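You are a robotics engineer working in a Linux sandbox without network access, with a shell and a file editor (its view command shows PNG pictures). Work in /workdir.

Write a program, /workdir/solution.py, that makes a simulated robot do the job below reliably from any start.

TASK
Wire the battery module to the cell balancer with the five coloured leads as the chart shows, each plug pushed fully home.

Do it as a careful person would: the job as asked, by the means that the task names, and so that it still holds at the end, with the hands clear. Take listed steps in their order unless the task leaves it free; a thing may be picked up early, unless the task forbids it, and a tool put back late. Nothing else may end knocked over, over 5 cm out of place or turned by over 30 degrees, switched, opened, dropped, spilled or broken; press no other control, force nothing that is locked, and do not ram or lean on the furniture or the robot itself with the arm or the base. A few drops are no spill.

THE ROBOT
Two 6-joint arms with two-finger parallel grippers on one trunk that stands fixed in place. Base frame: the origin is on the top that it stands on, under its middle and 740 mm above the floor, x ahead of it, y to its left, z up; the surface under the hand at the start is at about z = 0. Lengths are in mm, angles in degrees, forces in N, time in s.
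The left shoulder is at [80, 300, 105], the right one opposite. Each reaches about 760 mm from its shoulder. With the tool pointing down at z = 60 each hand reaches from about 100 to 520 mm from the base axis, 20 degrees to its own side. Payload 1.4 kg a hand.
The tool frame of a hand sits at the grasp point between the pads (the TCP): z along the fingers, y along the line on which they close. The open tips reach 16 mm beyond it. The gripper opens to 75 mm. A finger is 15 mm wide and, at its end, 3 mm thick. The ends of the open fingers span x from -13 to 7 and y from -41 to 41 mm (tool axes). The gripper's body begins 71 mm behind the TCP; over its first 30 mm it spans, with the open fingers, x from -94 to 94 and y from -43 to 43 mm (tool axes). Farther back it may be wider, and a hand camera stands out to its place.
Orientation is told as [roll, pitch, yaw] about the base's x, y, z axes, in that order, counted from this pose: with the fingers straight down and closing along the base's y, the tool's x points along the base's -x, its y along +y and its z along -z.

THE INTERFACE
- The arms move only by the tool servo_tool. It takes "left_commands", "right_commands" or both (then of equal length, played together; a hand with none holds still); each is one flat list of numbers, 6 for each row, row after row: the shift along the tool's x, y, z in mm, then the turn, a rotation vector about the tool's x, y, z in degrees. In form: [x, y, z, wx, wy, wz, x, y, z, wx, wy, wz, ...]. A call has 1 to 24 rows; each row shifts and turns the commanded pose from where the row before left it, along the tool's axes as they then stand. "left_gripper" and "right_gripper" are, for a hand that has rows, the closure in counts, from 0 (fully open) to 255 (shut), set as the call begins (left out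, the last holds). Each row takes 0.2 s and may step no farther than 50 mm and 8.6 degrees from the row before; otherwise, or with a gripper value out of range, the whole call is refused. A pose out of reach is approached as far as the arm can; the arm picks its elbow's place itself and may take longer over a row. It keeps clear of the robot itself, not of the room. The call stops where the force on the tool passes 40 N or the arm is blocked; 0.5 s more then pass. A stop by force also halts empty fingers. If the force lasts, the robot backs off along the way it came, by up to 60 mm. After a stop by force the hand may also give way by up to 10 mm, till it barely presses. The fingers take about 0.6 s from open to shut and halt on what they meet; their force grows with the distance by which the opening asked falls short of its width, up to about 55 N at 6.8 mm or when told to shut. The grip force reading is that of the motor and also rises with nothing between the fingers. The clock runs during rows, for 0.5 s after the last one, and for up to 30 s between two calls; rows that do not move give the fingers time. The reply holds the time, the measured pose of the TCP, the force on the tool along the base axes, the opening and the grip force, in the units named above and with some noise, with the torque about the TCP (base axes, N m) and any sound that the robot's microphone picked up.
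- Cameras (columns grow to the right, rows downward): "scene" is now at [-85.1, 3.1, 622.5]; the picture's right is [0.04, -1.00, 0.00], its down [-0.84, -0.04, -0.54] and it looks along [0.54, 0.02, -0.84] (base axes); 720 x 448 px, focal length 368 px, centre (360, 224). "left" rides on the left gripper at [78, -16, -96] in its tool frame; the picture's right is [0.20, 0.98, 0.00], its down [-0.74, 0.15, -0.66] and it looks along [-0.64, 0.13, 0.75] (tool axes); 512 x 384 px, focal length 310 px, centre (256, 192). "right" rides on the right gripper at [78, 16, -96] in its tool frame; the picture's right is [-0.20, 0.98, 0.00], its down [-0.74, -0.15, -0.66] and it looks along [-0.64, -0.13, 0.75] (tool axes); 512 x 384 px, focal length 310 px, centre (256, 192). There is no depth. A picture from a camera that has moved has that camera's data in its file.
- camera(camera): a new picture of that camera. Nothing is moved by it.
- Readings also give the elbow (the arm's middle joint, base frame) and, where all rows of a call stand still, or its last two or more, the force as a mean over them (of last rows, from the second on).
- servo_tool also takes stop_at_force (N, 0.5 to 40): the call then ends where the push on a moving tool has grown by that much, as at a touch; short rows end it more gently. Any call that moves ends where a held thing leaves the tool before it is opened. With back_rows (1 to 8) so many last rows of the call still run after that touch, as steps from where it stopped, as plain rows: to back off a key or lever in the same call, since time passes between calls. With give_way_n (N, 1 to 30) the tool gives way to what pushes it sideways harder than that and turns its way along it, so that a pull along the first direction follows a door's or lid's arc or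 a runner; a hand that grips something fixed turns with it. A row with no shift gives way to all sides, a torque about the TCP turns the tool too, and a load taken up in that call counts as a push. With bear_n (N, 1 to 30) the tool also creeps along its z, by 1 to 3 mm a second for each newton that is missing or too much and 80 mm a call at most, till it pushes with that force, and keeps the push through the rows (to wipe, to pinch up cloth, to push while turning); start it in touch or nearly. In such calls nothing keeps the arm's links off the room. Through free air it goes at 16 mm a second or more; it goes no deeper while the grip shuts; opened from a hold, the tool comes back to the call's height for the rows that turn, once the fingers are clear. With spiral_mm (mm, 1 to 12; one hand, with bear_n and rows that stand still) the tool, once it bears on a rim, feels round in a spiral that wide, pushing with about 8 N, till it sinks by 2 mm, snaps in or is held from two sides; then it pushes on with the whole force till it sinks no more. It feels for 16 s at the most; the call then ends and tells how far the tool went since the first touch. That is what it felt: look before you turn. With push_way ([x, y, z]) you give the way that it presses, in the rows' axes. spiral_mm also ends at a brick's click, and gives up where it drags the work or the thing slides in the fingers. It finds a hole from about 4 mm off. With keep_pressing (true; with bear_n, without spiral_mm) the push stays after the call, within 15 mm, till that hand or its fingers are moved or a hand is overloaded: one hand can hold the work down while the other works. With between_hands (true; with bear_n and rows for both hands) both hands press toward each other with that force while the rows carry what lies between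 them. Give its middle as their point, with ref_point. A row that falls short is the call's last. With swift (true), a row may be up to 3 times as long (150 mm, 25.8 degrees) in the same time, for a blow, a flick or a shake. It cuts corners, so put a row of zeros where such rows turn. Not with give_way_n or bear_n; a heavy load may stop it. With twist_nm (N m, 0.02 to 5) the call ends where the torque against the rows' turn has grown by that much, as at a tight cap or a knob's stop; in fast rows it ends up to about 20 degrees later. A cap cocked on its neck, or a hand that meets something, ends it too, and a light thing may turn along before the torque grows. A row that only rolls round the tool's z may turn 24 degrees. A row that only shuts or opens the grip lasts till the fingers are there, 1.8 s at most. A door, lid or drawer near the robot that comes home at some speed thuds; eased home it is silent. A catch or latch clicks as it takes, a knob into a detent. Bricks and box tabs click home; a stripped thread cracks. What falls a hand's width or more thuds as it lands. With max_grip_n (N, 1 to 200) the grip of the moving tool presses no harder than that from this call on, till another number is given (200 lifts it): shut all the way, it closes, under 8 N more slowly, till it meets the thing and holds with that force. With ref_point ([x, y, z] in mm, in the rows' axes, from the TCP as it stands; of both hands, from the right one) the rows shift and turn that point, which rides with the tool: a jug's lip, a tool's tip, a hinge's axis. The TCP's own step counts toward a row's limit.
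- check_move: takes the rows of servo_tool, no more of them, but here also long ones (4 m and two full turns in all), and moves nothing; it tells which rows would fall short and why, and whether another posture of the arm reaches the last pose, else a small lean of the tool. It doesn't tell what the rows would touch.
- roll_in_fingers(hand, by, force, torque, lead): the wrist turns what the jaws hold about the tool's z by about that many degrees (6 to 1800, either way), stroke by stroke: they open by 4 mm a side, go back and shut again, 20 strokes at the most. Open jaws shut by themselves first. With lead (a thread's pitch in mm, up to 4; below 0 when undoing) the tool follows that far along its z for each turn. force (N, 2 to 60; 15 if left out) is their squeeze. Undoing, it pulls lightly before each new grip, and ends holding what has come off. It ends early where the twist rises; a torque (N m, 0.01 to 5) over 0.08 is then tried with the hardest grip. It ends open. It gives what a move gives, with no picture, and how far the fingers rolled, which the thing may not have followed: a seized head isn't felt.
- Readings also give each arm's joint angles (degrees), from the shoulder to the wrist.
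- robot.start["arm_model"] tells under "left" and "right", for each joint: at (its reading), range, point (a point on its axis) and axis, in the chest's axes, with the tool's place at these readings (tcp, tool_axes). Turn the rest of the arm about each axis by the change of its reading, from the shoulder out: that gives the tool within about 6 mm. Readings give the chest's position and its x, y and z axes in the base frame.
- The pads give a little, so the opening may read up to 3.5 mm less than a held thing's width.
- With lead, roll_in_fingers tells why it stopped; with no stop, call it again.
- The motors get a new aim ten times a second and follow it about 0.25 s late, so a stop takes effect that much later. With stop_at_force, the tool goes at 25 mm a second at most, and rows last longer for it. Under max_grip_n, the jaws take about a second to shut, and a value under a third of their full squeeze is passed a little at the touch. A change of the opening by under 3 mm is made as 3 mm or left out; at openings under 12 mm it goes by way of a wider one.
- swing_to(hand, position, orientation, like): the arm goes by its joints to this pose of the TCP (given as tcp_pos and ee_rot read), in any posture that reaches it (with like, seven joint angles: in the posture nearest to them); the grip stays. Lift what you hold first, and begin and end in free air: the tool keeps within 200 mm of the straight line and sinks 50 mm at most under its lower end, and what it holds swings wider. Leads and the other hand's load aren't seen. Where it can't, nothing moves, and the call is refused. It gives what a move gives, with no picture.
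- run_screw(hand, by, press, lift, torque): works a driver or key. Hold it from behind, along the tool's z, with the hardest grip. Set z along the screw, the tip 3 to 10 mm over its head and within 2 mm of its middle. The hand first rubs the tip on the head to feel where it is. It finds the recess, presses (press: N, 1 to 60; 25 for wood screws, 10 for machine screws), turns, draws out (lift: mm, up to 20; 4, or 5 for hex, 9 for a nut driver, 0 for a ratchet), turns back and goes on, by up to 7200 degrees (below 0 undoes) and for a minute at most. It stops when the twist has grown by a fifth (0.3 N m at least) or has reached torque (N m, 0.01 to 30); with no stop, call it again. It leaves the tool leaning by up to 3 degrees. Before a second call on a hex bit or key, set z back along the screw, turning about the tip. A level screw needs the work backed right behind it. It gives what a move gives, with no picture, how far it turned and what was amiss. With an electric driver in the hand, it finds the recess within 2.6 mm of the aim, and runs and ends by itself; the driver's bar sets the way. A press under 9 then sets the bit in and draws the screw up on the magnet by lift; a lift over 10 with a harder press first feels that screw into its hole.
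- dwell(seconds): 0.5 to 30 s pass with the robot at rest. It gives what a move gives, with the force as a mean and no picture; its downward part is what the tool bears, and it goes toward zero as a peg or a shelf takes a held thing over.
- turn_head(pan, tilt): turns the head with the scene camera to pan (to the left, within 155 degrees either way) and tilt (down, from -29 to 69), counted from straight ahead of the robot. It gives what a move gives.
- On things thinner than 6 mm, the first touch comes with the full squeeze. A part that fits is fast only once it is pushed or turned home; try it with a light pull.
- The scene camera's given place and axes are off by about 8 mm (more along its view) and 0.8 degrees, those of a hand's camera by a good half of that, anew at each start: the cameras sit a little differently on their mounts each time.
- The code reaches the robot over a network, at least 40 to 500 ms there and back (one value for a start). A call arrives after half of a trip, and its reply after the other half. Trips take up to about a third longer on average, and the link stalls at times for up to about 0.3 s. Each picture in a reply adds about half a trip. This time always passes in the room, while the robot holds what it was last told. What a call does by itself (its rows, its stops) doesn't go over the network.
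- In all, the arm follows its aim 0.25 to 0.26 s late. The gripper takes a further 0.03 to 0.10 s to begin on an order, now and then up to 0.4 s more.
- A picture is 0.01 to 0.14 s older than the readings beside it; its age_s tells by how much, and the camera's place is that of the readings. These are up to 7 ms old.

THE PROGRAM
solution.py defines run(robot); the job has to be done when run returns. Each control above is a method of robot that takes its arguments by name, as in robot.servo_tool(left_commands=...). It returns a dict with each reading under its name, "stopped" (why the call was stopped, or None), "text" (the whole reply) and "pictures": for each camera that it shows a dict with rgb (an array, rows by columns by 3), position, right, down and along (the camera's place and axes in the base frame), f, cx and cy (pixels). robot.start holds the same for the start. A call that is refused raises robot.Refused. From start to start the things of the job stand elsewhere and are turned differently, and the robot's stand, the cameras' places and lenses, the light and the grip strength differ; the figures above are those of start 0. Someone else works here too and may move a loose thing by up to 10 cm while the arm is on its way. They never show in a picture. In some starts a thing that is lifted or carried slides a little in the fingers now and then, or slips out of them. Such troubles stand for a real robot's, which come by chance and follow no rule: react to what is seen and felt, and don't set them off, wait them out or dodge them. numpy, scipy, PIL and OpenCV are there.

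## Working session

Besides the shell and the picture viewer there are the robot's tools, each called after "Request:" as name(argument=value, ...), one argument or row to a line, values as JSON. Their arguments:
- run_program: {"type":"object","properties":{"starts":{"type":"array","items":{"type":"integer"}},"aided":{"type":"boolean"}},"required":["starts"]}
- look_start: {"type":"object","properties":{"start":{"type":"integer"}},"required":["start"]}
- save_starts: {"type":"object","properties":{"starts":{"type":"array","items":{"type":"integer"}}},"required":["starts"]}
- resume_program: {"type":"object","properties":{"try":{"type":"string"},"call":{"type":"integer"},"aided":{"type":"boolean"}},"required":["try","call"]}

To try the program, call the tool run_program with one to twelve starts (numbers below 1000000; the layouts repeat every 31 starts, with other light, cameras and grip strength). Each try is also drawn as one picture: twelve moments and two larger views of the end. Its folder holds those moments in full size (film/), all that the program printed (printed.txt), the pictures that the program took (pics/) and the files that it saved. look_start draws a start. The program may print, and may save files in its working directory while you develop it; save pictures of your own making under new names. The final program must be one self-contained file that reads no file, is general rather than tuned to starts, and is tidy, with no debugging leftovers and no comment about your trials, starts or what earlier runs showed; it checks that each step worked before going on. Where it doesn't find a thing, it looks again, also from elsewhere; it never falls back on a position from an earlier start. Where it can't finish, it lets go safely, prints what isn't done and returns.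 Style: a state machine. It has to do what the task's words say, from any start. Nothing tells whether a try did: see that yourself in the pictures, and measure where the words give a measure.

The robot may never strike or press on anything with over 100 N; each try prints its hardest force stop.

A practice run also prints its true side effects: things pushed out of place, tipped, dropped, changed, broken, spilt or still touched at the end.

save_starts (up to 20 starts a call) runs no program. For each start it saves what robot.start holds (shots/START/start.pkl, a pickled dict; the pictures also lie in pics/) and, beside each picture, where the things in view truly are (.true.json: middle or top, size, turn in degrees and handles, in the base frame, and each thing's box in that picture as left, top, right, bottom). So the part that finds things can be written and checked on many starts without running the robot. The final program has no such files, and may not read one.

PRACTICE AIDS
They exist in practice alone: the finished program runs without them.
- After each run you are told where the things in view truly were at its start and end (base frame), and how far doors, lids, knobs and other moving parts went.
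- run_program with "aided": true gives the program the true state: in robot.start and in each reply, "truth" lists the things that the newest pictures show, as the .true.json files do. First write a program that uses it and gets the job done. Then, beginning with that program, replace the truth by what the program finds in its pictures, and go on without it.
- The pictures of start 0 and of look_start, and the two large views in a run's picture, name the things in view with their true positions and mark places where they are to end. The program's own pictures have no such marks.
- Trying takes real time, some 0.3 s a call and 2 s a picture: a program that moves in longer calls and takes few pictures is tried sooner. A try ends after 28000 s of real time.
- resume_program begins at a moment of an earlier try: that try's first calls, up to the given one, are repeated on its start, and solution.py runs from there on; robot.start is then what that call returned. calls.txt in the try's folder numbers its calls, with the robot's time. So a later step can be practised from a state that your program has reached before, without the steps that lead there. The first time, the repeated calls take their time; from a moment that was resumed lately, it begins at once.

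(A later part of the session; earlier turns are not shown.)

```bash
cd /workdir && cat src/a_geometry.py src/b_sight.py
```

```text
"""Wire a battery module to a cell balancer with five banana leads, as the chart shows.

The program has four layers:
  geometry  shapes of the things, of the hands and of the arms,
  sight     one Gaussian belief about cameras, arms and things, fitted to edges in the pictures,
  motion    paths, fine moves and pushes for arms whose joints are soft and have friction,
  job       a state machine that takes the plugs one by one and pushes each home.

Lengths are in mm, angles in radians, forces in N. A pose is a 4 x 4 matrix. The frame of a plug
lies in the front of its barrel with x along the pin, that of a socket in its mouth with x inward,
that of a box under the middle of its front face with x inward.
"""
import contextlib
import copy
import functools
import itertools
import math
from collections import namedtuple

import cv2
import numpy as np
from numpy import radians
from numpy.linalg import inv, norm
from scipy.linalg import null_space
from scipy.optimize import nnls
from scipy.sparse.csgraph import dijkstra
from scipy.spatial.distance import cdist
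from scipy.spatial.transform import Rotation

# ---------------------------------------------------------------- geometry

X, Y, Z = np.eye(3)
HANDS = ("left", "right")
COLOURS = ("black", "red", "white", "yellow", "blue")
ROWS = range(len(COLOURS))

Box = namedtuple("Box", "width depth face_top top light_face socket_names")
BOXES = {
    "module": Box(198.2, 135, 98, 114, True, ("B-", "B1", "B2", "B3", "B+")),
    "balancer": Box(204.5, 150, 122.7, 122.7, False, ("COM", "1", "2", "3", "4")),
}
FOOT, SOCKET_HEIGHT, SOCKET_PITCH, DISC_RADIUS, HOLE_RADIUS = 1.9, 40, 34, 9.35, 2.2
PIN, BARREL, BOOT, PLUG_RADIUS, CABLE, LEAD_SPAN = 18, 28, 9, 6, 300, 270

FINGER_TIP = np.array([7.3, 0, 13.5])
FINGER_SLANT = -0.082
FINGER_STATIONS = np.array([0, 4, 10, 18, 26, 34, 42, 50, 58, 85])
FINGER_THICKNESS = np.array([2.2, 2.7, 3.4, 4.3, 5.0, 6.9, 9.7, 12.3, 14.9, 40])
FINGER_BREADTH = np.array([14.1, 18.2, 24.4, 30.9, 37.1, 43.3, 49.6, 55.9, 62.2, 85])
CAMERA_MIDDLE, CAMERA_HALF = np.array([93, 16, -108]), 12
BODY, WRIST = ((-94, -43, -101), (20, 43, -57)), ((-40, -40, -200), (40, 40, -110))
GRIP_PLACE = -16
POSTS, POST_RADII, ARM_RADIUS = np.array([(10, 0), (60, 300), (60, -300)]), np.array([36, 66, 66]), 45
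ARM_PLATE, HEAD_PLATE = Box(234, 114, 22, 22, False, ()), Box(110, 110, 40, 40, False, ())
PLATES = ((ARM_PLATE, (3, 300)), (ARM_PLATE, (3, -300)), (HEAD_PLATE, (-45, 0)))


def turn(vector):
    return cv2.Rodrigues(np.asarray(vector, float))[0]


def turn_of(matrix):
    return cv2.Rodrigues(np.ascontiguousarray(matrix))[0].ravel()


def pose(position=(0, 0, 0), rotation=np.eye(3)):
    result = np.eye(4)
    result[:3, :3], result[:3, 3] = rotation, position
    return result


def nudge(six):
    return pose(six[:3], turn(six[3:]))


def upright(x, y, heading, z=0):
    return pose((x, y, z), turn(heading * Z))


def bearing_of(vector):
    return np.arctan2(vector[1], vector[0])


def wrapped(angle):
    return (angle + np.pi) % (2 * np.pi) - np.pi


def heading_of(frame):
    return bearing_of(frame[:, 0])


def apply(frame, points):
    return np.asarray(points) @ frame[:3, :3].T + frame[:3, 3]


def shifted(frame, vector):
    return pose(frame[:3, 3] + vector, frame[:3, :3])


def distance(a, b):
    return norm(a[:3, 3] - b[:3, 3])


def rolled(angle):
    return pose(rotation=turn(angle * X))


def grid(*axes):
    return np.stack(np.meshgrid(*axes, indexing="ij"), -1).reshape(-1, len(axes)).astype(float)


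def tool_attitude(pitch):
    """Fingers down and closing along y, then swung forward by the pitch."""
    return turn(-pitch * Y) @ np.diag([-1.0, 1, -1])


def socket_in_box(row):
    return pose((0, (2 - row) * SOCKET_PITCH, SOCKET_HEIGHT))


def box_bounds(box):
    return np.array([0, -box.width / 2, 0]), np.array([box.depth, box.width / 2, box.top])


def box_gap(box, frame, points):
    """Distance of each point from a box, negative inside it."""
    low, high = box_bounds(box)
    local = apply(inv(frame), points)
    beyond = np.maximum(low - local, local - high)
    return norm(np.maximum(beyond, 0), axis=-1) + np.minimum(beyond.max(-1), 0)


def hidden_by_box(box, frame, eye, points, margin=0):
    low, high = box_bounds(box)
    start = apply(inv(frame), eye)
    ray = apply(inv(frame), points) - start + 1e-9
    a, b = (low - margin - start) / ray, (high + margin - start) / ray
    enter, leave = np.minimum(a, b).max(-1), np.maximum(a, b).min(-1)
    return (enter < leave) & (enter < 1) & (leave > 0)


def on_finger(points):
    """From a finger's own axes, which start at its tip, to the tool frame."""
    return np.asarray(points, float) @ turn(FINGER_SLANT * Y).T + FINGER_TIP


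def finger_points(width, side, breadth=FINGER_BREADTH, thickness=FINGER_THICKNESS):
    """Points on one finger in the tool frame, by station from the tip on."""
    return on_finger([[(-share * b, side * (width / 2 + t * (1 - 0.5 * share) * outer), -a)
                       for share in np.linspace(0, 1, 6) for outer in (0, 1)]
                      for a, t, b in zip(FINGER_STATIONS, thickness, breadth)])


def shell_points(low, high, step=9):
    """Points all over the outside of a block."""
    points = grid(*[np.linspace(a, b, int((b - a) / step) + 2) for a, b in zip(low, high)])
    return points[((points == low) | (points == high)).any(1)]


def plug_points(front=PIN):
    return grid((front, -BARREL - BOOT), (-PLUG_RADIUS, PLUG_RADIUS), (-PLUG_RADIUS, PLUG_RADIUS))


def tilted(angle, pivot=(GRIP_PLACE, 0, 0)):
    """A turn of a plug that lowers its pin."""
    return pose(pivot) @ pose(rotation=turn(angle * Y)) @ pose(-np.array(pivot))


def tilt_of(plug):
    return -np.arcsin(plug[2, 0])


def grip_on_plug(pitch, lean=0.0, width=2 * PLUG_RADIUS):
    """The tool in the frame of a lying plug: the fingertips beside the barrel and down on the table."""
    attitude, up = turn(lean * X) @ tool_attitude(pitch), turn(lean * X) @ Z
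    tips = np.vstack([finger_points(width, side)[0] for side in (-1, 1)]) @ attitude.T
    return pose((GRIP_PLACE - tips[:, 0].mean()) * X - (PLUG_RADIUS + tips[:, 2].min()) / up[2] * up, attitude)


@functools.cache
def hand_points(hand, width):
    """Points on the outside of a hand, in its tool frame."""
    hull = (FINGER_BREADTH[0] + 1.27 * np.minimum(FINGER_STATIONS, 70), FINGER_THICKNESS[0] + 0.22 * FINGER_STATIONS)
    fingers = [finger_points(width, side, *hull).reshape(-1, 3) for side in (-1, 1)]
    camera = CAMERA_MIDDLE * (1, -1 if hand == "left" else 1, 1)
    return np.vstack([*fingers, shell_points(camera - CAMERA_HALF, camera + CAMERA_HALF), shell_points(*BODY), shell_points(*WRIST, 16)])


class Chain:
    """Kinematics of one six-joint arm."""
    JOINTS = [0, 1, 3, 4, 5, 6]
    TURN_WEIGHT = np.array([1, 1, 1, 200, 200, 200.0])

    def __init__(self, start, hand):
        model, chest = start["arm_model"][hand], np.array(start["chest position"])
        self.rest = radians(model["at"])[self.JOINTS]
        self.limits = radians(model["range"])[self.JOINTS]
        self.points = np.array(model["point"])[self.JOINTS] + chest
        axes = np.array(model["axis"], float)[self.JOINTS]
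        self.axes = axes / norm(axes, axis=1, keepdims=True)
        self.tool = pose(model["tcp"] + chest, Rotation.from_matrix(np.transpose(model["tool_axes"])).as_matrix())

    def links(self, q):
        """The tool's pose, and a point and the axis of each joint."""
        rotation, shift = np.eye(3), np.zeros(3)
        points, axes = np.empty((6, 3)), np.empty((6, 3))
        for i in range(6):
            points[i], axes[i] = rotation @ self.points[i] + shift, rotation @ self.axes[i]
            rotation = rotation @ turn(self.axes[i] * (q[i] - self.rest[i]))
            shift = points[i] - rotation @ self.points[i]
        return pose(shift, rotation) @ self.tool, points, axes

    def forward(self, q):
        return self.links(q)[0]

    def jacobian(self, q, point=(0, 0, 0)):
        tool, points, axes = self.links(q)
        return np.vstack([np.cross(axes, apply(tool, point) - points).T, axes.T])

    def solve(self, target, seed=None, margin=0.0, offset=0.0):
        """Joint angles which, with the offset added, give a pose of the tool; None if it is out of reach."""
        if seed is None:
            bearing = bearing_of(apply(target, (0, 0, -180)) - self.points[0])
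            twist = np.arctan2(target[0, 1], target[1, 1]) + bearing
            seed = [-bearing, 0.3, 1.9, 0.7, np.pi / 2, wrapped(twist)]
        low, high = self.limits[:, 0] + margin, self.limits[:, 1] - margin
        q = np.clip(seed, low, high)
        for _ in range(25):
            tool = self.forward(q + offset)
            error = np.r_[target[:3, 3] - tool[:3, 3], turn_of(target[:3, :3] @ tool[:3, :3].T)] * self.TURN_WEIGHT
            if norm(error) < 0.03:
                return q
            jacobian = self.jacobian(q + offset) * self.TURN_WEIGHT[:, None]
            step = np.linalg.solve(jacobian.T @ jacobian + 25 * np.eye(6), jacobian.T @ error)
            q = np.clip(q + step * min(1, 0.5 / np.abs(step).max()), low, high)
        return None


# ---------------------------------------------------------------- sight

GAMMA, BLUR_GAMMA = 2.2, 1.5
CHART_BEHIND = 265
TABLE_COLOUR = np.array([0.555, 1.0, 0.8], np.float32)
LEAD_COLOURS = {"red": (1.44, 0.35, 0.35), "yellow": (1.72, 1.43, 0.3), "white": (1.8, 1.8, 1.8), "blue": (0.39, 0.7, 1.3)}

# Points of an outline, the way along it and out of it, and the colour channel and its outward slope there.
Outline = namedtuple("Outline", "points along outward channel slope")
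Sighting = namedtuple("Sighting", "merit frame")


def ramp(values, zero, one):
    return np.clip((values - zero) / (one - zero), 0, 1)


def tint_of(linear):
    """A colour with the table's colour taken out of it: what is left of red, and of blue as the imaginary part."""
    rest = linear - linear[..., 1:2] * TABLE_COLOUR ** GAMMA
    return rest[..., 0] + 1j * rest[..., 2]


def sample(image, pixels):
    flat = pixels.reshape(-1, 2).astype(np.float32)
    rows = np.resize(flat, (len(flat) // 1024 + 1, 1024, 2))
    values = cv2.remap(image, rows, None, cv2.INTER_LINEAR).reshape(-1, *image.shape[2:])
    return values[:len(flat)].reshape(pixels.shape[:-1] + image.shape[2:])


def outline_part(points, along, outward, channel, slope):
    count = len(points)
    return Outline(np.asarray(points, float), np.broadcast_to(along, (count, 3)), np.broadcast_to(outward, (count, 3)),
                   np.full(count, channel), np.full(count, slope))


def joined(parts):
    return Outline(*map(np.concatenate, zip(*parts)))


def ring(centre, radius, count, channel, slope):
    angles = (np.arange(count) + 0.5) * 2 * np.pi / count
    outward = np.outer(np.cos(angles), Y) + np.outer(np.sin(angles), Z)
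    return outline_part(centre + radius * outward, np.cross(X, outward), outward, channel, slope)


def selected(outline, mask):
    return Outline(*(field[mask] for field in outline))


def face_outline(box, free_rows):
    shade = 1 if box.light_face else -1
    across, up = np.linspace(-0.47, 0.47, 30) * box.width, np.linspace(0.08, 0.92, 10) * box.face_top
    parts = [outline_part(grid(0, across, FOOT), Y, -Z, "green", 1),
             outline_part(grid(0, across[::2], box.face_top), Y, Z, "light", 1)]
    parts += [outline_part(grid(0, side * box.width / 2, up), Z, side * Y, "light", -shade) for side in (-1, 1)]
    parts += [ring(socket_in_box(row)[:3, 3], DISC_RADIUS, 20, "light", shade) for row in ROWS]
    parts += [ring(socket_in_box(row)[:3, 3], HOLE_RADIUS, 8, "light", 1) for row in free_rows]
    return joined(parts)


def finger_outline(width):
    """The silhouette of the wide open fingers as the hand's camera sees it."""
    back = np.arange(1.5, 57, 1.5)
    thickness = np.interp(back, FINGER_STATIONS, FINGER_THICKNESS)
    breadth = np.interp(back, FINGER_STATIONS, FINGER_BREADTH)
    parts = []
    for side in (-1, 1):
        inner = np.c_[0 * back, np.full(len(back), side * width / 2), -back]
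        for points, outward in ((inner + np.outer(thickness, side * Y), side * Y), ((inner - np.outer(breadth, X))[back < 45], -X),
                                (grid(0, side * (width / 2 + np.array([0.7, 1.1, 1.5])), 0), Z)):
            points = on_finger(points)
            parts.append(outline_part(points, np.gradient(points, axis=0), outward, "light", 1))
    return joined(parts)


def plug_outline(colour, eye):
    """The silhouette of a barrel and its boot as seen from a point in the plug's frame."""
    bearing = np.arctan2(eye[2], eye[1])
    spread = np.arccos(min(1, PLUG_RADIUS / norm(eye[1:])))
    parts = []
    for x in (0, -BARREL):
        rim = ring(x * X, PLUG_RADIUS, 36, colour, -1)
        near_side = rim.outward @ eye > PLUG_RADIUS
        end_seen = eye[0] > 0 if x == 0 else eye[0] < -BARREL
        toward_cable = np.abs(rim.outward @ (0, np.cos(bearing), np.sin(bearing))) > 0.88
        way = np.tile(X if x == 0 else -X, (36, 1))
        oblique = norm(eye[1:]) > 0.5 * abs(eye[0])
        parts.append(selected(rim._replace(outward=way if oblique else rim.outward),
                              (near_side != end_seen) & ~(toward_cable & ((x < 0) or oblique))))
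    for angle in (bearing - spread, bearing + spread):
        outward = np.array([0, np.cos(angle), np.sin(angle)])
        parts.append(outline_part(grid(np.linspace(2 - BARREL, -2, 10), 0, 0) + PLUG_RADIUS * outward, X, outward, colour, -1))
    return joined(parts)


class Belief:
    """Named blocks of numbers with one joint Gaussian spread."""

    def __init__(self):
        self.slots, self.mean, self.cov = {}, np.zeros(0), np.zeros((0, 0))

    def __getitem__(self, name):
        return self.mean[self.slots[name]]

    def reset(self, name, sigma, mean=0):
        if name not in self.slots:
            self.slots[name] = len(self.mean) + np.arange(len(sigma))
            self.mean, self.cov = np.pad(self.mean, (0, len(sigma))), np.pad(self.cov, (0, len(sigma)))
        slot = self.slots[name]
        self.mean[slot], self.cov[slot], self.cov[:, slot] = mean, 0, 0
        self.loosen(name, sigma)

    def loosen(self, name, sigma):
        self.cov[self.slots[name], self.slots[name]] += np.square(sigma)


class View:
    """One picture, its colour channels, and where its camera stood according to the belief."""

    def __init__(self, picture, blocks, camera, tool=None):
        self.blocks, self.camera, self.tool = blocks, camera, tool
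        self.focal, self.centre = picture["f"], np.array([picture["cx"], picture["cy"]]) - 0.5
        rgb = cv2.GaussianBlur(picture["rgb"].astype(np.float32), (0, 0), 0.7)
        table = rgb[(rgb[..., 1] > 1.3 * rgb[..., 0]) & (rgb[..., 1] > 1.05 * rgb[..., 2]) & (rgb[..., 1] > 70)]
        gain = TABLE_COLOUR / (np.median(table, 0) if len(table) > 3000 else 135 * TABLE_COLOUR)
        rgb, self.brightest = rgb * gain.astype(np.float32), 250 * gain
< truncated lines 365-412 >
...he best edge along each normal, and whether there is one.

        A colour channel picks the edge. Plain contrast then places it, since the channels favour one side of a blurred edge.
        """
        steps = np.arange(-reach - 2.5, reach + 2.51, 0.5)
        probes = pixels[:, None] + normals[:, None] * steps[:, None]
        values, colours = np.zeros(probes.shape[:2]), sample(self.blend, probes)
        for name in set(outline.channel):
            values[outline.channel == name] = sample(self.channels[name], probes[outline.channel == name])
        slopes, steps = (values[:, 2:] - values[:, :-2]) * outline.slope[:, None], steps[1:-1]
        contrast, each = norm(colours[:, 2:] - colours[:, :-2], axis=-1), np.arange(len(pixels))
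        chosen = np.argmax((slopes * np.exp(-0.5 * (steps / reach) ** 2))[:, 4:-4], 1) + 4
        peak = np.argmax(contrast * (np.abs(np.arange(len(steps)) - chosen[:, None]) <= 3) * (slopes > 0), 1).clip(1, len(steps) - 2)
        a, b, c = (contrast[each, peak + k] for k in (-1, 0, 1))
        fine = np.clip(0.25 * (a - c) / np.minimum(a - 2 * b + c, -1e-6), -0.25, 0.25)
        return steps[peak] + fine, (b >= a) & (b >= c) & (slopes[each, chosen] > 0.03)

    def edge_directions(self, names):
        fields = []
        for name in names:
            smooth = cv2.GaussianBlur(self.channels[name], (0, 0), 1.3)
            slope = np.dstack([cv2.Sobel(smooth, -1, 1, 0), cv2.Sobel(smooth, -1, 0, 1)]) / 8
            fields.append(slope / np.sqrt((slope ** 2).sum(-1, keepdims=True) + 0.02 ** 2))
        return np.array(fields)


class Fit:
    """Corrects the belief so that an outline, carried by a believed frame, lies on the edges of a picture."""

    def __init__(self, belief, view, outline, frame, blocks):
        self.belief, self.view, self.outline, self.frame = belief, view, outline, frame
        self.slots = np.concatenate([belief.slots[name] for name in view.blocks + blocks])
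        self.prior, self.cov = belief.mean.copy(), belief.cov[np.ix_(self.slots, self.slots)]
        self.hits, self.gain = 0.0, None

    def linearised(self):
        pixels, normals = self.view.trace(self.outline, self.frame())
        columns = []
        for slot in self.slots:
            self.belief.mean[slot] += 1e-4
            columns.append((self.view.project(self.outline.points, self.frame()) - pixels) / 1e-4)
            self.belief.mean[slot] -= 1e-4
        return pixels, normals, np.stack(columns, -1)

    def step(self, jacobian, misses, weights):
        moved = (self.belief.mean - self.prior)[self.slots]
        weighted = jacobian.T * weights
        self.gain = inv(np.eye(len(self.slots)) + weighted @ jacobian @ self.cov)
        self.information = self.gain @ weighted @ jacobian
        pull = self.gain @ weighted @ (misses + jacobian @ moved)
        self.belief.mean = self.prior + self.belief.cov[:, self.slots] @ pull

    def search(self, offset):
        """Try shifts of the outline, set off in its frame and in several shapes that the belief allows, and adopt the best."""
        pixels, normals, jacobian = self.linearised()
        values, vectors = np.linalg.eigh(self.cov)
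        root = vectors * np.sqrt(np.maximum(values, 0))
        shift = jacobian.mean(0) @ root
        spread = norm(shift, axis=1)
        if spread.max() < 1.5:
            return
        modes, sizes, _ = np.linalg.svd(((jacobian - jacobian.mean(0)) @ root).reshape(-1, len(root)), full_matrices=False)
        levels = [np.linspace(-2, 2, min(7, 2 * int(size / len(pixels) ** 0.5 / 1.2) + 1) + 2)[1:-1] * 1.3 * size for size in sizes[:3]]
        du, dv = (np.arange(-int(s * 1.5 + 1), int(s * 1.5 + 2)) * 2 for s in np.minimum(spread, 22))
        penalty = 0.012 * ((du / spread[0]) ** 2 + (dv[:, None] / spread[1]) ** 2)
        names, channel = np.unique(self.outline.channel, return_inverse=True)
        fields = self.view.edge_directions(names)
        best, found, start = -np.inf, pixels, self.view.project(self.outline.points + offset, self.frame())
        for amounts in itertools.product(*levels):
            shape = start + (modes[:, :3] @ amounts).reshape(-1, 2)
            u, v = np.round(shape).astype(int).T
            met = fields[channel[:, None, None], np.clip(v[:, None, None] + dv[:, None], 0, fields.shape[1] - 1),
                         np.clip(u[:, None, None] + du, 0, fields.shape[2] - 1)]
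            score = np.einsum("nvuk,nk->vu", met, normals * self.outline.slope[:, None]) / len(shape) - penalty
            if score.max() > best:
                row, column = np.unravel_index(score.argmax(), score.shape)
                best, found = score.max(), shape + (du[column], dv[row])
        for _ in range(2):
            self.step(jacobian.reshape(-1, len(root)), (found - pixels).ravel(), np.full(pixels.size, 5 / len(pixels)))
            pixels, normals, jacobian = self.linearised()

    def run(self, least_hits, offset=0):
        """Fit, and tell which share of the outline has met an edge. If it is too small, the fit is undone and counts as 0."""
        if len(self.outline.points) < 10:
            return 0
        self.search(offset)
        for reach in (4, 3, 2, 1.5, 1.5):
            pixels, normals, jacobian = self.linearised()
            misses, found = self.view.edges(self.outline, pixels, normals, reach)
            weights = found / (1 + (3 * misses / reach) ** 2) * min(4, 150 / len(pixels))
            self.step(np.einsum("nk,nkj->nj", normals, jacobian), misses, weights)
        self.hits = np.mean(found & (np.abs(misses) < 0.8))
        if self.hits < least_hits:
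            self.belief.mean = self.prior
            return 0
        across = self.belief.cov[:, self.slots]
        cov = self.belief.cov - across @ self.information @ across.T
        self.belief.cov = (cov + cov.T) / 2
        return self.hits


def search_box(view, box):
    """Roughly where a box stands, from the colours of its face, its top and the table before it."""
    across = np.linspace(-0.45, 0.45, 8) * box.width
    parts = [(grid(0, across, np.array([0.12, 0.85]) * box.face_top), "white" if box.light_face else "black", 1),
             (grid((15, 110), across, box.top), "blue" if box.light_face else "white", 1),
             (grid(0, (-0.58 * box.width, 0.58 * box.width), np.linspace(10, 90, 4)), "white" if box.light_face else "black", -0.4),
             (grid((15, 60, 110), (-0.58 * box.width, 0.58 * box.width), box.top), "blue" if box.light_face else "white", -0.4),
             (grid(-10, across, 0), "green", 1)]
    maps = {name: cv2.blur(view.likeness(name), (3, 3)) for _, name, _ in parts}
    places = grid(np.arange(240, 660, 8), np.arange(-400, 400, 8), 0)
    best = (-np.inf, None)
    for heading in radians(np.arange(-66, 67, 6)):
        score = sum(weight * sample(maps[name], view.project(places[:, None] + points @ turn(heading * Z).T)).mean(1)
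                    for points, name, weight in parts)
        if score.max() > best[0]:
            best = (score.max(), (*places[score.argmax(), :2], heading))
    return best[1] if best[0] > 1.5 else None


class TopView:
    """A part of the table as one picture shows it, drawn from straight above."""
    CELL = 2

    def __init__(self, view, boxes, low, high):
        self.eye, self.brightest = view.camera()[:3, 3], view.brightest
        axes = [np.arange(a, b, self.CELL) for a, b in zip(low, high)]
        self.points = grid(*axes, PLUG_RADIUS).reshape(len(axes[0]), -1, 3)
        pixels = view.project(self.points)
        self.seen, self.shaded = view.shows(self.points), np.zeros(self.points.shape[:2], bool)
        for name, frame in boxes.items():
            self.seen &= ~hidden_by_box(BOXES[name], frame, self.eye, self.points, 2)
            self.shaded |= box_gap(BOXES[name], frame, self.points) < 14
        self.table = sample(view.likeness("green"), pixels) * self.seen
        self.layers = {colour: self.covered_by(colour, sample(view.linear, pixels)) for colour in COLOURS}
        self.bare_but_for = {colour: np.maximum(self.table, cv2.dilate(ramp(layer, 0.1, 0.3), np.ones((3, 3))))
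                             for colour, layer in self.layers.items()}

    def covered_by(self, colour, linear):
        """The share of each cell that a lead of that colour covers."""
        tint, green = tint_of(linear), linear[..., 1]
        if colour == "black":
            around = cv2.medianBlur(np.clip(np.where(self.seen, green, 1) * 128, 1, 255).astype(np.uint8), 19) / 128
            return (ramp(green / around, 0.9, 0.3) * ramp(np.abs(tint), 0.5, 0.25) * self.seen).astype(np.float32)
        true, overexposed = tint_of(np.minimum(LEAD_COLOURS[colour], [[np.inf] * 3, self.brightest]) ** GAMMA)
        hue, tolerance = np.angle(tint), 0.6 if colour == "blue" else 0.22
        off = np.abs(hue - np.clip(hue, *np.sort(np.angle([true, overexposed]))))
        return (ramp(np.abs(tint), 0.15, abs(overexposed)) * ramp(off, 1.3 * tolerance, 0.7 * tolerance) * self.seen).astype(np.float32)

    def read(self, layer, points):
        return sample(layer, ((points[..., :2] - self.points[0, 0, :2]) / self.CELL)[..., ::-1])

    def clutter(self, points, moved=None):
        return 1 - self.read(self.bare_but_for.get(moved, self.table), points).mean()

    def plugs(self, colour):
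        """The plugs of one colour, best first: each a short thick bar with a cable at one end."""
        layer = self.layers[colour]
        offsets = grid(*[np.arange(-12, 13) * self.CELL] * 2).reshape(25, 25, 2)
        headings, scores = radians(np.arange(0, 180, 7.5)), []
        for heading in headings:
            along, aside = np.moveaxis(np.abs(offsets @ turn(heading * Z)[:2, :2]), -1, 0)
            barrel = ramp(along, 15, 13) * ramp(aside, 6, 4)
            border = ramp(along, 23, 21) * ramp(aside, 15, 13) * np.where(along < 17, ramp(aside, 8, 10), ramp(aside, 4, 6))
            scores.append(cv2.filter2D(layer, -1, barrel / barrel.sum() - 1.3 * border / border.sum()))
        best, which = np.max(scores, 0), np.argmax(scores, 0)
        best *= (cv2.blur(self.table, (17, 17)) > 0.3) & ~(self.shaded & (colour == "black"))
        found = []
        while best.max() > 0.55 and len(found) < 4:
            cell = np.unravel_index(best.argmax(), best.shape)
            middle, heading = self.points[cell], headings[which[cell]]
            (ahead, _), (behind, way) = sorted((self.cable_behind(layer, middle, h), h) for h in (heading, heading - np.pi))
            merit = best[cell] + 0.5 * min(behind - ahead, 0.4) - 0.2
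            if behind > 0.15 and merit > 0.5:
                found.append(Sighting(merit, upright(*middle[:2], way, PLUG_RADIUS) @ pose(BARREL / 2 * X)))
            along, aside = np.moveaxis(np.abs((self.points - middle) @ turn(heading * Z))[..., :2], -1, 0)
            best[(along < 30) & (aside < 10)] = 0
        return sorted(found, key=lambda sighting: -sighting.merit)

    def follow_cable(self, colour, start):
        """Frames on a cable from a point near it to its far end, each with the length so far. They point back along it."""
        cells = self.points[(self.layers[colour] > 0.25) & ~(self.shaded & (colour == "black")) & (norm(self.points - start, axis=-1) < 350)]
        cells = np.vstack([start, cells[::1 + len(cells) // 1500]])
        gaps, longest, chain = cdist(cells, cells), 0, []
        for hop in (20, 45):
            hops = np.where(gaps < hop, gaps + 1, 0)
            hops[0] = np.where(gaps[0] < 2 * hop, 2 * gaps[0] + 1, 0)
            lengths, before = dijkstra(hops, indices=0, return_predecessors=True)
            lengths[np.isinf(lengths)] = 0
            if longest < min(lengths.max(), 0.7 * CABLE):
                longest, chain = lengths.max(), [lengths.argmax()]
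                while chain[0]:
                    chain.insert(0, before[chain[0]])
        if len(chain) < 3:
            return []
        points = np.array([cells[gaps[k] < 6].mean(0) for k in chain])
        ways, lengths = -np.gradient(points, axis=0), np.cumsum(norm(np.diff(points, axis=0), axis=1))
        return [(length, upright(*point[:2], bearing_of(way), PLUG_RADIUS)) for length, point, way in zip(lengths, points[1:], ways[1:])]

    def shown_at(self, point):
        """Where a point above the table appears in this view."""
        return self.eye + (point - self.eye) * (self.eye[2] - PLUG_RADIUS) / (self.eye[2] - point[2])

    def cable_behind(self, layer, middle, heading):
        radii, angles = np.arange(18, 56, 3), heading + np.pi + np.linspace(-0.4, 0.4, 15)
        fan = middle[:2] + radii[:, None, None] * np.c_[np.cos(angles), np.sin(angles)]
        hidden = 1 - self.read(self.seen.astype(np.float32), fan)
        return np.maximum(self.read(layer, fan), 0.25 * hidden).max(1).mean()


def read_chart(view, balancer):
    """The row of each colour on the chart behind the boxes, from the top; None if its bars can't be made out."""
    plane = grid(CHART_BEHIND, np.arange(-300, 500, 2), np.arange(400, 40, -1)).reshape(400, 360, 3)
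    channels = {colour: view.channels[colour] for colour in ("yellow", "blue", "red")}
    channels["black"] = -0.5 * view.channels["light"] - 2 * np.maximum(np.max(list(channels.values()), 0), 0)

    def bars(channel, pixels):
        strength = sample(channel, pixels)
        above_ground = strength[:, 12:-12] - np.maximum(strength[:, :-24], strength[:, 24:])
        return cv2.erode(cv2.blur(above_ground, (3, 5)), np.ones((45, 1)))

    slanted = [view.project(plane + slope * (plane[..., 1:2] - 100) * Z, balancer) for slope in np.linspace(-0.2, 0.2, 9)]
    pixels = max(slanted, key=lambda pixels: sum(bars(channels[colour], pixels).max() for colour in ("yellow", "blue", "red")))
    column = bars(channels["yellow"], pixels).max(1).argmax()
    near = slice(max(column - 25, 0), column + 25)
    profiles = {colour: bars(channel, pixels)[near].max(0) for colour, channel in channels.items()}
    top = min(profile.argmax() for profile in profiles.values())
    pitch = np.diff(sorted(profile.argmax() for profile in profiles.values())).min()
    places = {colour: (profile.argmax() - top) / max(pitch, 1) for colour, profile in profiles.items()}
    faint = min(map(max, profiles.values())) < 0.15 or profiles["black"].max() < 0.3
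    uneven = pitch < 20 or any(abs(place - round(place)) > 0.4 or place > 4.5 for place in places.values())
    if faint or uneven or pixels[column, 0, 1] < 0:
        return None
    rows = {colour: round(place) for colour, place in places.items()}
    borders = np.median(np.abs(np.diff(sample(view.channels["light"], pixels)[near], axis=1)), 0)[12:]
    free = [row for row in range(max(rows.values()) - 4, 5) if row not in rows.values()]
    rows["white"] = max(free, key=lambda row: borders[np.abs(np.arange(len(borders)) - top - row * pitch) < 8].sum())
    return {colour: row - min(rows.values()) for colour, row in rows.items()}
```

```bash
cd /workdir && cat src/c_world.py src/d_motion.py
```

```text
class World:
    """What is known about the cameras, the true places of the hands, the boxes and the plug at hand."""
    # Spreads of a plug's pose about its grip place: when first seen and by how much it may have moved, on the table and in the hand.
    LYING, NUDGED = (8, 6, 0.6, 0, 0.03, 0.15), (3, 3, 0, 0, 0, 0.1)
    HELD, CREEPING, SLIPPED = (1.2, 0.15, 0.8, 0, 0.025, 0.005), (0.3, 0, 0.2, 0, 0.008, 0.001), (3, 0.15, 1.5, 0, 0.1, 0.005)
    IN_SOCKET = (4, 0.3, 0.3, 0, 0.02, 0.02)
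    # A plug lies flat or, more rarely, rests on its pin or on its boot.
    WAYS_TO_LIE = ((np.eye(4), 0), (tilted(radians(13), (0, 0, -PLUG_RADIUS)), 0.15), (tilted(radians(-10), (-BARREL, 0, -PLUG_RADIUS)), 0.15))
    # Angles by which a plug may have swung in the fingers, each with the merit that a fit can reach by chance.
    WAYS_TO_SWING = ((0, 0.45), (10, 0.87), (20, 0.87), (-10, 0.45), (-20, 0.45), (-30, 0.45))
    BOX_SHOVED, GEAR_PLAY = (6, 6, 0.05), radians([0.2, 0, 0, 0, 0, 0])

    def __init__(self, robot):
        self.robot, self.belief = robot, Belief()
        self.chains = {hand: Chain(robot.start, hand) for hand in HANDS}
        self.readings = robot.start
        self.mounts = {hand: inv(self.read_pose(hand)) @ self.given_pose(robot.start["pictures"][hand]) for hand in HANDS}
        self.last_seen_from = {hand: self.joints(hand) for hand in HANDS}
        self.start_afresh()
        for hand in HANDS:
            self.belief.reset(hand + " eye", [4, 4, 5] + [0.007] * 3)
        self.seated = {name: set() for name in BOXES}
        self.belief.reset("girth", [0])
        self.expect_plug(None, np.eye(4), self.LYING)

    def start_afresh(self):
        """Forget where the boxes are, and what has been learnt about the head's camera and the arms."""
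        self.belief.reset("scene eye", [7, 7, 12] + [0.014] * 3)
        for hand in HANDS:
            self.belief.reset(hand + " joints", radians([1.5, 1.2, 1.2, 2, 2, 2]))
        for name in self.boxes():
            del self.belief.slots[name]

    @staticmethod
    def given_pose(picture):
        axes = np.transpose([picture[key] for key in ("right", "down", "along")])
        return pose(picture["position"], Rotation.from_matrix(axes).as_matrix())

    def read_pose(self, hand):
        attitude = Rotation.from_euler("xyz", self.readings[hand + "_ee_rot"], degrees=True).as_matrix()
        return pose(self.readings[hand + "_tcp_pos"], attitude @ tool_attitude(0))

    def joints(self, hand, tool=None):
        rough = radians(self.readings[hand + "_joint angles"])[Chain.JOINTS]
        fine = self.chains[hand].solve(self.read_pose(hand) if tool is None else tool, rough, -0.1)
        return rough if fine is None else fine

    def tool(self, hand, q=None):
        """The true pose of a tool at these joint readings, or at the present ones."""
        return self.chains[hand].forward((self.joints(hand) if q is None else q) + self.belief[hand + " joints"])

    def width(self, hand):
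        return self.readings[hand + "_width"]

    def box(self, name):
        return upright(*self.belief[name])

    def boxes(self):
        return {name: self.box(name) for name in BOXES if name in self.belief.slots}

    def socket(self, name, row):
        return self.box(name) @ socket_in_box(row)

    def plug(self):
        """The plug at hand: in the base frame while it lies, in the tool frame while it is held."""
        return self.plug_base @ pose(GRIP_PLACE * X) @ nudge(self.belief["plug"]) @ pose(-GRIP_PLACE * X)

    def expect_plug(self, colour, frame, spread, holder=None):
        self.plug_colour, self.plug_base, self.holder = colour, frame, holder
        self.belief.reset("plug", spread)

    def scene_view(self, picture=None):
        picture = picture or self.robot.camera(camera="scene")["pictures"]["scene"]
        given, belief = self.given_pose(picture), self.belief
        belief.reset("sway", [1.5] * 3 + [0.002] * 3)
        view = View(picture, ["scene eye", "sway"], lambda: given @ nudge(belief["scene eye"] + belief["sway"]))
        for hand in HANDS:
            self.cover_arm(view, hand)
        self.cover_fixtures(view)
        return view

    def cover_arm(self, view, hand):
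        q = self.joints(hand) + self.belief[hand + " joints"]
        tool, points, _ = self.chains[hand].links(q)
        corners = grid(*[(-42, 42)] * 3)
        for a, b in itertools.pairwise(points):
            view.cover(np.vstack([a + corners, b + corners]))
        view.cover(hand_points(hand, self.width(hand)), tool)

    def hand_view(self, hand):
        picture = self.robot.camera(camera=hand)["pictures"][hand]
        belief, mount = self.belief, self.mounts[hand]
        q = self.joints(hand, self.given_pose(picture) @ inv(mount))
        belief.loosen(hand + " joints", 0.006 * np.sqrt(np.abs(q - self.last_seen_from[hand]) + 0.01) + self.GEAR_PLAY)
        self.last_seen_from[hand] = q
        belief.reset("sway", [0.15] * 3 + [0.0007] * 3)

        def tool():
            return self.tool(hand, q)

        view = View(picture, [hand + " joints", hand + " eye", "sway"],
                    lambda: tool() @ mount @ nudge(belief[hand + " eye"] + belief["sway"]), tool)
        for side in (-1, 1):
            points = finger_points(self.width(hand), side)
            view.cover(points[:5].reshape(-1, 3), tool())
            view.cover(points[4:].reshape(-1, 3), tool())
        view.cover(shell_points(*BODY) - 11 * Z, tool())
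        self.cover_arm(view, HANDS[1 - HANDS.index(hand)])
        self.cover_fixtures(view)
        if self.holder == hand:
            self.fit_held_plug(view)
            view.cover(plug_points(), tool() @ self.plug(), 1)
        return view

    def fit_fingers(self, hand):
        """Find how a camera sits on its mount from the open fingers in its picture."""
        view, fingers = self.hand_view(hand), finger_outline(self.width(hand))
        return Fit(self.belief, view, fingers, view.tool, []).run(0.55)

    def seated_plugs(self):
        return [self.socket(name, row) for name, rows in self.seated.items() for row in rows]

    def cover_fixtures(self, view):
        for plate, place in PLATES:
            view.cover(grid(*np.transpose(box_bounds(plate))), upright(*place, 0), 6)
        view.free_of_fixtures = view.free.copy()
        for frame in self.seated_plugs():
            view.cover(plug_points(0), frame, 1)

    def insist(self, fit, block, spread):
        """Fit a thing where it is believed to be; failing that, allow that it has moved, if the picture is clear about it."""
        if fit(0.5):
            return True
        cov = self.belief.cov.copy()
        self.belief.loosen(block, spread)
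        if fit(0.62):
            return True
        self.belief.cov = cov
        return False

    def best_of(self, fit, guesses):
        """Fit a thing from several guesses, and keep the fit of the greatest merit if any has merit."""
        results = [(0, self.plug_base, self.belief.mean, self.belief.cov)]
        for guess in guesses:
            self.belief.mean, self.belief.cov = results[0][2].copy(), results[0][3].copy()
            results.append((fit(*guess), self.plug_base, self.belief.mean, self.belief.cov))
        merit, self.plug_base, self.belief.mean, self.belief.cov = max(results, key=lambda result: result[0])
        return merit > 0

    def fit_box(self, view, name, least_hits=0.45, offset=0):
        """Fit the face of a box; None if too little of it is in sight."""
        frame, eye = self.box(name), view.camera()[:3, 3]
        outline = face_outline(BOXES[name], set(ROWS) - self.seated[name])
        visible = view.shows(outline.points, frame) & (apply(inv(frame), eye)[0] < -0.3 * norm(eye - frame[:3, 3]))
        for other, place in self.boxes().items():
            if other != name:
                visible &= ~hidden_by_box(BOXES[other], place, eye, apply(frame, outline.points), 1)
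        if visible.sum() < 50:
            return None
        return Fit(self.belief, view, selected(outline, visible), lambda: self.box(name), [name]).run(least_hits, offset)

    def anchor(self, view, name):
        """Fit a box that may lie far from where it is believed to be. One socket looks like the next, so several fits compete."""
        return self.best_of(lambda *offset: self.fit_box(view, name, 0.65, offset) or 0, grid((0, -22, 22), (0, -34, 34), 0))

    def find_box(self, view, name):
        """Follow a box where it is believed to be, else search the whole picture for it."""
        if name in self.belief.slots and self.fit_box(view, name):
            return True
        place = search_box(view, BOXES[name])
        if place is None:
            return False
        self.belief.reset(name, (25, 25, 0.07), place)
        return self.fit_box(view, name)

    def fit_plug(self, view, frame, wanted, least_hits):
        """Fit the plug at hand, and its girth, which gloss and blur change. A short outline has little merit, however well it fits."""
        belief = self.belief
        belief.reset("girth", [0.04])
        outline = plug_outline(self.plug_colour, apply(inv(frame()), view.camera()[:3, 3]))
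        outline = selected(outline, wanted(outline))
        fit = Fit(belief, view, outline, lambda: frame() * (1 + belief["girth"] * np.array([0, 1, 1, 0])), ["plug", "girth"])
        return fit.run(least_hits) * min(len(outline.points) / 26, 1)

    def fit_loose_plug(self, view, least_hits=0.5):
        return self.fit_plug(view, self.plug, lambda outline: view.shows(outline.points, self.plug()), least_hits)

    def best_plug(self, fit, guesses, spread):
        """Fit the plug at hand from several guesses, each a pose and a handicap."""
        def fit_from(frame, handicap):
            self.expect_plug(self.plug_colour, frame, spread, self.holder)
            return fit() - handicap
        return self.best_of(fit_from, guesses)

    def find_lying_plug(self, view, colour, place, least_hits):
        self.expect_plug(colour, place, self.LYING)
        return self.best_plug(lambda: self.fit_loose_plug(view, least_hits), [(place @ way, rarity) for way, rarity in self.WAYS_TO_LIE], self.LYING)

    def fit_held_plug(self, view):
        """Fit the plug where it is believed to be in the fingers; if that fits poorly, allow that it has slid or swung."""
        def frame():
            return view.tool() @ self.plug()

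        def fit(least_hits=0.7):
            return self.fit_plug(view, frame, lambda outline: np.abs(view.trace(outline, frame())[1][:, 1]) > 0.6, least_hits)

        self.belief.loosen("plug", self.CREEPING)
        merit = fit(0.5)
        if merit < 0.8:
            self.best_plug(fit, [(self.plug() @ tilted(radians(angle)), max(merit + 0.12, by_chance)) for angle, by_chance in self.WAYS_TO_SWING],
                           self.SLIPPED)

    def plug_gap(self, view, colour, socket):
        """How far a plug stands out of its socket; None if it can't be made out there."""
        view = copy.copy(view)
        view.free = view.free_of_fixtures
        for guess in (0, 7, 14):
            self.expect_plug(colour, socket @ pose(-guess * X), self.IN_SOCKET)
            if self.fit_loose_plug(view, 0.6):
                return -(inv(socket) @ self.plug())[0, 3]
        return None


# ---------------------------------------------------------------- motion

SHUT = 255


class Setback(Exception):
    """A step did not work."""


class HeldBack(Setback):
    """A lead keeps the hand from following."""


class Lost(Setback):
    """A box is not where a hand's camera should see it."""


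def closure_for(width):
    return int(round((74.9 - width) * 3.39))


class Arm:
    """One arm. Its joints are springs with friction: each trails its aim by some slack, and bends under load."""
    SLACK = radians([0.25, 0.47, 0.55, 0.7, 0.48, 0.3])
    STIFFNESS = 1000.0 * np.array([80, 80, 80, 10, 10, 10])
    MOST_BEND = radians(27)
    LEAST_ELBOW, MOST_SHOULDER, LEAST_REACH = radians(18), radians(88), 260
    DETOURS = ((45, 0), (90, 0), (0, 170), (45, 170), (100, 190), (-50, 190))
    RUN_UP, MOST_LAG, MOST_TUG = radians(0.5), 22, 38
    STEERING_WEIGHT = np.array([1, 1, 1, 15, 15, 15.0])
    ROW_SHIFT, ROW_TURN, ROW_SWING, ROWS_PER_CALL = 45, radians(8), radians(9), 24

    def __init__(self, world, hand):
        self.world, self.hand, self.chain = world, hand, world.chains[hand]
        self.side = 1 if hand == "left" else -1
        self.aim, self.slack, self.way = self.joints(), self.SLACK.copy(), np.zeros(6)
        self.heard_snap = False

    def joints(self):
        return self.world.joints(self.hand)

    def tool(self, q=None):
        return self.world.tool(self.hand, q)

    def width(self):
        return self.world.width(self.hand)

    def solve(self, target, seed=None, margin=radians(1.5)):
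        return self.chain.solve(target, seed, margin, self.world.belief[self.hand + " joints"])

    def parked(self):
        bearing = self.side * radians(55)
        return self.solve(upright(60, self.side * 300, bearing) @ pose((230, 0, 170), tool_attitude(radians(25))))

    def clearance(self, q, width):
        """The least gap between the hand, with what it holds, and the boxes, their plugs or the robot's own stand."""
        points = hand_points(self.hand, round(width))
        if self.world.holder == self.hand:
            points = np.vstack([points, apply(self.world.plug(), plug_points())])
        tool, joints, _ = self.chain.links(q + self.world.belief[self.hand + " joints"])
        points, forearm = apply(tool, points), np.linspace(joints[2], joints[4], 10)
        gaps = [norm(forearm[:, :2] - POSTS[0], axis=1).min() - POST_RADII[0] - ARM_RADIUS]
        gaps += [box_gap(BOXES[name], frame, points).min() for name, frame in self.world.boxes().items()]
        gaps += [box_gap(plate, upright(*place, 0), points).min() for plate, place in PLATES]
        for frame in self.world.seated_plugs():
            local = apply(inv(frame), points)
            gaps.append(norm(local - np.outer(np.clip(local[:, 0], -BARREL, 0), X), axis=1).min() - PLUG_RADIUS + 3)
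        return min(gaps + [(norm(points[:, None, :2] - POSTS, axis=-1) - POST_RADII).min()])

    def reaches(self, target, width, gap=6):
        """A posture for a pose that is well within reach and clear of things, or None."""
        q = self.solve(target, margin=radians(4))
        at_ease = q is not None and q[2] > self.LEAST_ELBOW and abs(q[0]) < self.MOST_SHOULDER
        return q if at_ease and self.clearance(q, width) > gap else None

    def rows_between(self, a, b):
        step = inv(self.chain.forward(a)) @ self.chain.forward(b)
        return max(norm(step[:3, 3]) / self.ROW_SHIFT, norm(turn_of(step[:3, :3])) / self.ROW_TURN, np.abs(b - a).max() / self.ROW_SWING)

    def line(self, a, b, swung=False):
        """Joint angles that ease the tool from one posture to another, straight or swung round the shoulder."""
        axis = self.chain.points[0] * (1, 1, 0)
        start, end = (self.tool(q)[:3, 3] - axis for q in (a, b))
        least = min(self.LEAST_REACH, norm(start[:2]), norm(end[:2]))
        path = []
        for share in np.linspace(0, 1, int(1.6 * self.rows_between(a, b)) + 3)[1:-1]:
            share = share * share * (3 - 2 * share)
            q, place = a + share * (b - a), start + share * (end - start)
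            place[:2] = self.tool(q)[:2, 3] - axis[:2] if swung else place[:2] * max(1, least / norm(place[:2]))
            even = self.solve(pose(axis + place, self.tool(q)[:3, :3]), q, 0)
            path.append(q if even is None else even)
        return path + [b]

    def raised(self, tool, rise, seed=None):
        """A pose above the given one, drawn toward the shoulder as far as the arm's length asks for."""
        homeward = (self.chain.points[0] - tool[:3, 3]) * (1, 1, 0)
        for length in (0, 15, 30, 50):
            target = shifted(tool, rise * Z + length * homeward / norm(homeward))
            q = self.solve(target, self.joints() if seed is None else seed)
            if q is not None and q[2] > self.LEAST_ELBOW:
                break
        return target

    def path(self, stops, swung=False):
        return [q for a, b in itertools.pairwise([self.joints()] + stops) for q in self.line(a, b, swung)]

    def detours(self, q):
        """Ways out of a posture, by rising and drawing back from the boxes, each with its length."""
        tool, back = self.tool(q), -self.world.box("balancer")[:3, 0]
        yield 0, []
        for length, height in self.DETOURS:
            place = self.raised(shifted(tool, length * back), max(height - tool[2, 3], 0), q)
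            via = self.solve(place, q)
            if via is not None and distance(place, tool) > 10:
                yield distance(place, tool), [via]

    def route(self, goal, width):
        """A path to the goal: the shortest that keeps well clear of things, else the one that keeps clearest, or None."""
        ends = (self.joints(), goal)
        gaps = [self.clearance(q, width) for q in ends]
        best, widest = None, min(gaps + [4]) - 3
        ways = [(out + home + 60 * swung, first + last, swung)
                for (out, first), (home, last), swung in itertools.product(*map(self.detours, ends), (False, True))]
        for _, stops, swung in sorted(ways, key=lambda way: way[0]):
            path = self.path(stops + [goal], swung)
            along = np.linspace(0, len(path) - 1, len(path))
            wanted = np.minimum(18, np.minimum(gaps[0] - 2 + 1.5 * along, gaps[1] - 2 + 1.5 * along[::-1]))
            met = np.array([self.clearance(q, width) for q in path])
            if all(met > wanted):
                return path
            if met.min() > widest:
                best, widest = path, met.min()
        return best

    def send(self, aims, closure=None):
        """Command a row of aims, then rest for a moment. Tells whether the robot played it all."""
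        stops = [q for a, b in itertools.pairwise([self.aim] + aims) for q in np.linspace(a, b, int(1.05 * self.rows_between(a, b)) + 2)[1:]]
        stops.append(stops[-1])
        for first in range(0, len(stops), self.ROWS_PER_CALL):
            batch = stops[first:first + self.ROWS_PER_CALL]
            steps = [inv(here) @ there for here, there in itertools.pairwise(map(self.chain.forward, [self.aim] + batch))]
            order = {self.hand + "_commands": np.ravel([(step[:3, 3], np.degrees(turn_of(step[:3, :3]))) for step in steps]).tolist()}
            if closure is not None:
                order[self.hand + "_gripper"] = closure
            reply = self.world.readings = self.world.robot.servo_tool(**order)
            self.aim = batch[-1]
            self.heard_snap |= "snap" in str(reply.get("heard"))
            if reply["stopped"] or "out of reach" in reply["text"]:
                self.aim, self.way = self.joints(), np.zeros(6)
                return False
        return True

    def follow(self, path, closure=None, free=True):
        """Move along a path, leading each joint by its slack; in free air, learn from where the joints end up."""
        mark, way_before = self.joints(), self.way
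        lead, aims = self.aim - mark if free else self.way * self.slack, []
        for q in path:
            moves = np.abs(q - mark) > radians(0.06)
            self.way, mark = np.where(moves, np.sign(q - mark), self.way), np.where(moves, q, mark)
            lead = np.where(moves, self.way * self.slack, lead)
            aims.append(q + lead)
        if not self.send(aims, closure):
            raise Setback("the arm was stopped")
        if free:
            if distance(self.tool(), self.tool(path[-1])) > self.MOST_LAG:
                raise HeldBack("the hand is held back")
            short = path[-1] - self.joints()
            turned = (self.way * way_before < 0) & (len(path) < 4)
            self.slack = np.clip(self.slack + 0.2 * turned * self.way * short, 0.6 * self.SLACK, 1.5 * self.SLACK)
            self.aim = self.aim - short + np.clip(0.4 * short, -radians(0.15), radians(0.15))

    def near(self, target, seed=None):
        q = self.solve(target, self.joints() if seed is None else seed, 0)
        if q is None:
            raise Setback("a pose is out of reach")
        return q

    def move(self, *targets, closure=None, free=True):
        self.follow(self.path([self.near(target) for target in targets]), closure, free=free)

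    def travel(self, goal, width=None):
        path = None if goal is None else self.route(goal, width or self.width())
        if path is None:
            raise Setback("there is no clear way")
        if self.world.holder == self.hand:
            self.tug(path)
        else:
            self.follow(path, width and closure_for(width))

    def tug(self, path):
        """Follow a path with a lead in the hand, piece by piece, so as to stop before the lead is pulled hard."""
        for first in range(0, len(path), 2):
            piece = path[first:first + 2]
            self.follow(piece, free=False)
            if distance(self.tool(), self.tool(piece[-1])) > self.MOST_TUG:
                raise HeldBack("the lead is caught")

    def steering(self, q, point):
        """How each joint shifts a point of the tool and turns the tool, the turn weighted as a length."""
        return self.chain.jacobian(q + self.world.belief[self.hand + " joints"], point) * self.STEERING_WEIGHT[:, None]

    def run_up(self, target, onward, point):
        """Go to a pose in such a way that the joints can creep on from there, and steer a little, without turning back."""
        q = self.near(target)
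        steering = self.steering(q, point)
        wishes = [20 * onward] + [5 * onward + 1.5 * side * across for across in null_space([onward]).T for side in (-1, 1)]
        way = min(grid(*[(-1, 1)] * 6), key=lambda way: sum(nnls(steering * way, np.r_[wish, 0, 0, 0])[1] for wish in wishes))
        self.follow(self.path([q - way * self.RUN_UP]) + [q - share * way * self.RUN_UP for share in (1, 0.5, 0)])

    def creep(self, point, *targets):
        """Bring a point of the tool exactly to its places, in small steps for which no joint turns back through its slack."""
        q, path = self.joints(), []
        self.aim = q + self.way * self.slack
        for target in targets:
            start, length = q, distance(self.tool(q), target)
            for _ in range(2):
                tool, steering = self.tool(q), self.steering(q, point)
                wish = np.r_[apply(target, point) - apply(tool, point), turn_of(target[:3, :3] @ tool[:3, :3].T)] * self.STEERING_WEIGHT
                q = start + self.way * nnls(steering * self.way, wish + steering @ (q - start))[0]
            path += list(np.linspace(start, q, int(length / 3) + 2)[1:])
        if not self.send([q + self.way * self.slack for q in path]):
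            raise Setback("the arm was stopped")

    def felt(self):
        return norm(self.world.readings[self.hand + "_contact_force"])

    def leans_on_something(self):
        """A push with the pin leaves hardly any torque about the grasp point; a touch with the hand's body does."""
        return norm(self.world.readings[self.hand + "_wrist_torque"]) > 1.3

    def grip(self, closure):
        self.send([self.aim] * 3, closure)

    def bend(self, q, force, point):
        """How far the joints' aims have to lie ahead for a point of the tool to push with this force."""
        return self.steering(q, point)[:3].T @ force / self.STIFFNESS

    def share_allowed(self, q, bend):
        """How many times a bend fits into what the joints can take."""
        room = np.where(bend > 0, self.chain.limits[:, 1] - q, q - self.chain.limits[:, 0]) - radians(2)
        return (np.clip(room, 0, self.MOST_BEND) / (np.abs(bend) + 1e-9)).min()

    def strength(self, q, way, point):
        """The greatest force with which a point of the tool can push that way."""
        return self.share_allowed(q, self.bend(q, way, point))

    def push(self, target, force, point):
        """Hold the tool at a pose while a point of it pushes. Tells whether that went without a stop."""
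        q, now = self.near(target), self.joints()
        bend = q + self.way * self.slack + self.bend(q, force, point) - now
        return self.send([now + bend * min(1, self.share_allowed(now, bend))])

    def relax(self):
        """Take the load off the joints. If that moves them far, their aim was not where it was believed to be."""
        self.send([self.joints()])
        self.way = np.zeros(6)
        if np.abs(self.joints() - self.aim).max() > radians(3):
            self.aim = self.joints()
```

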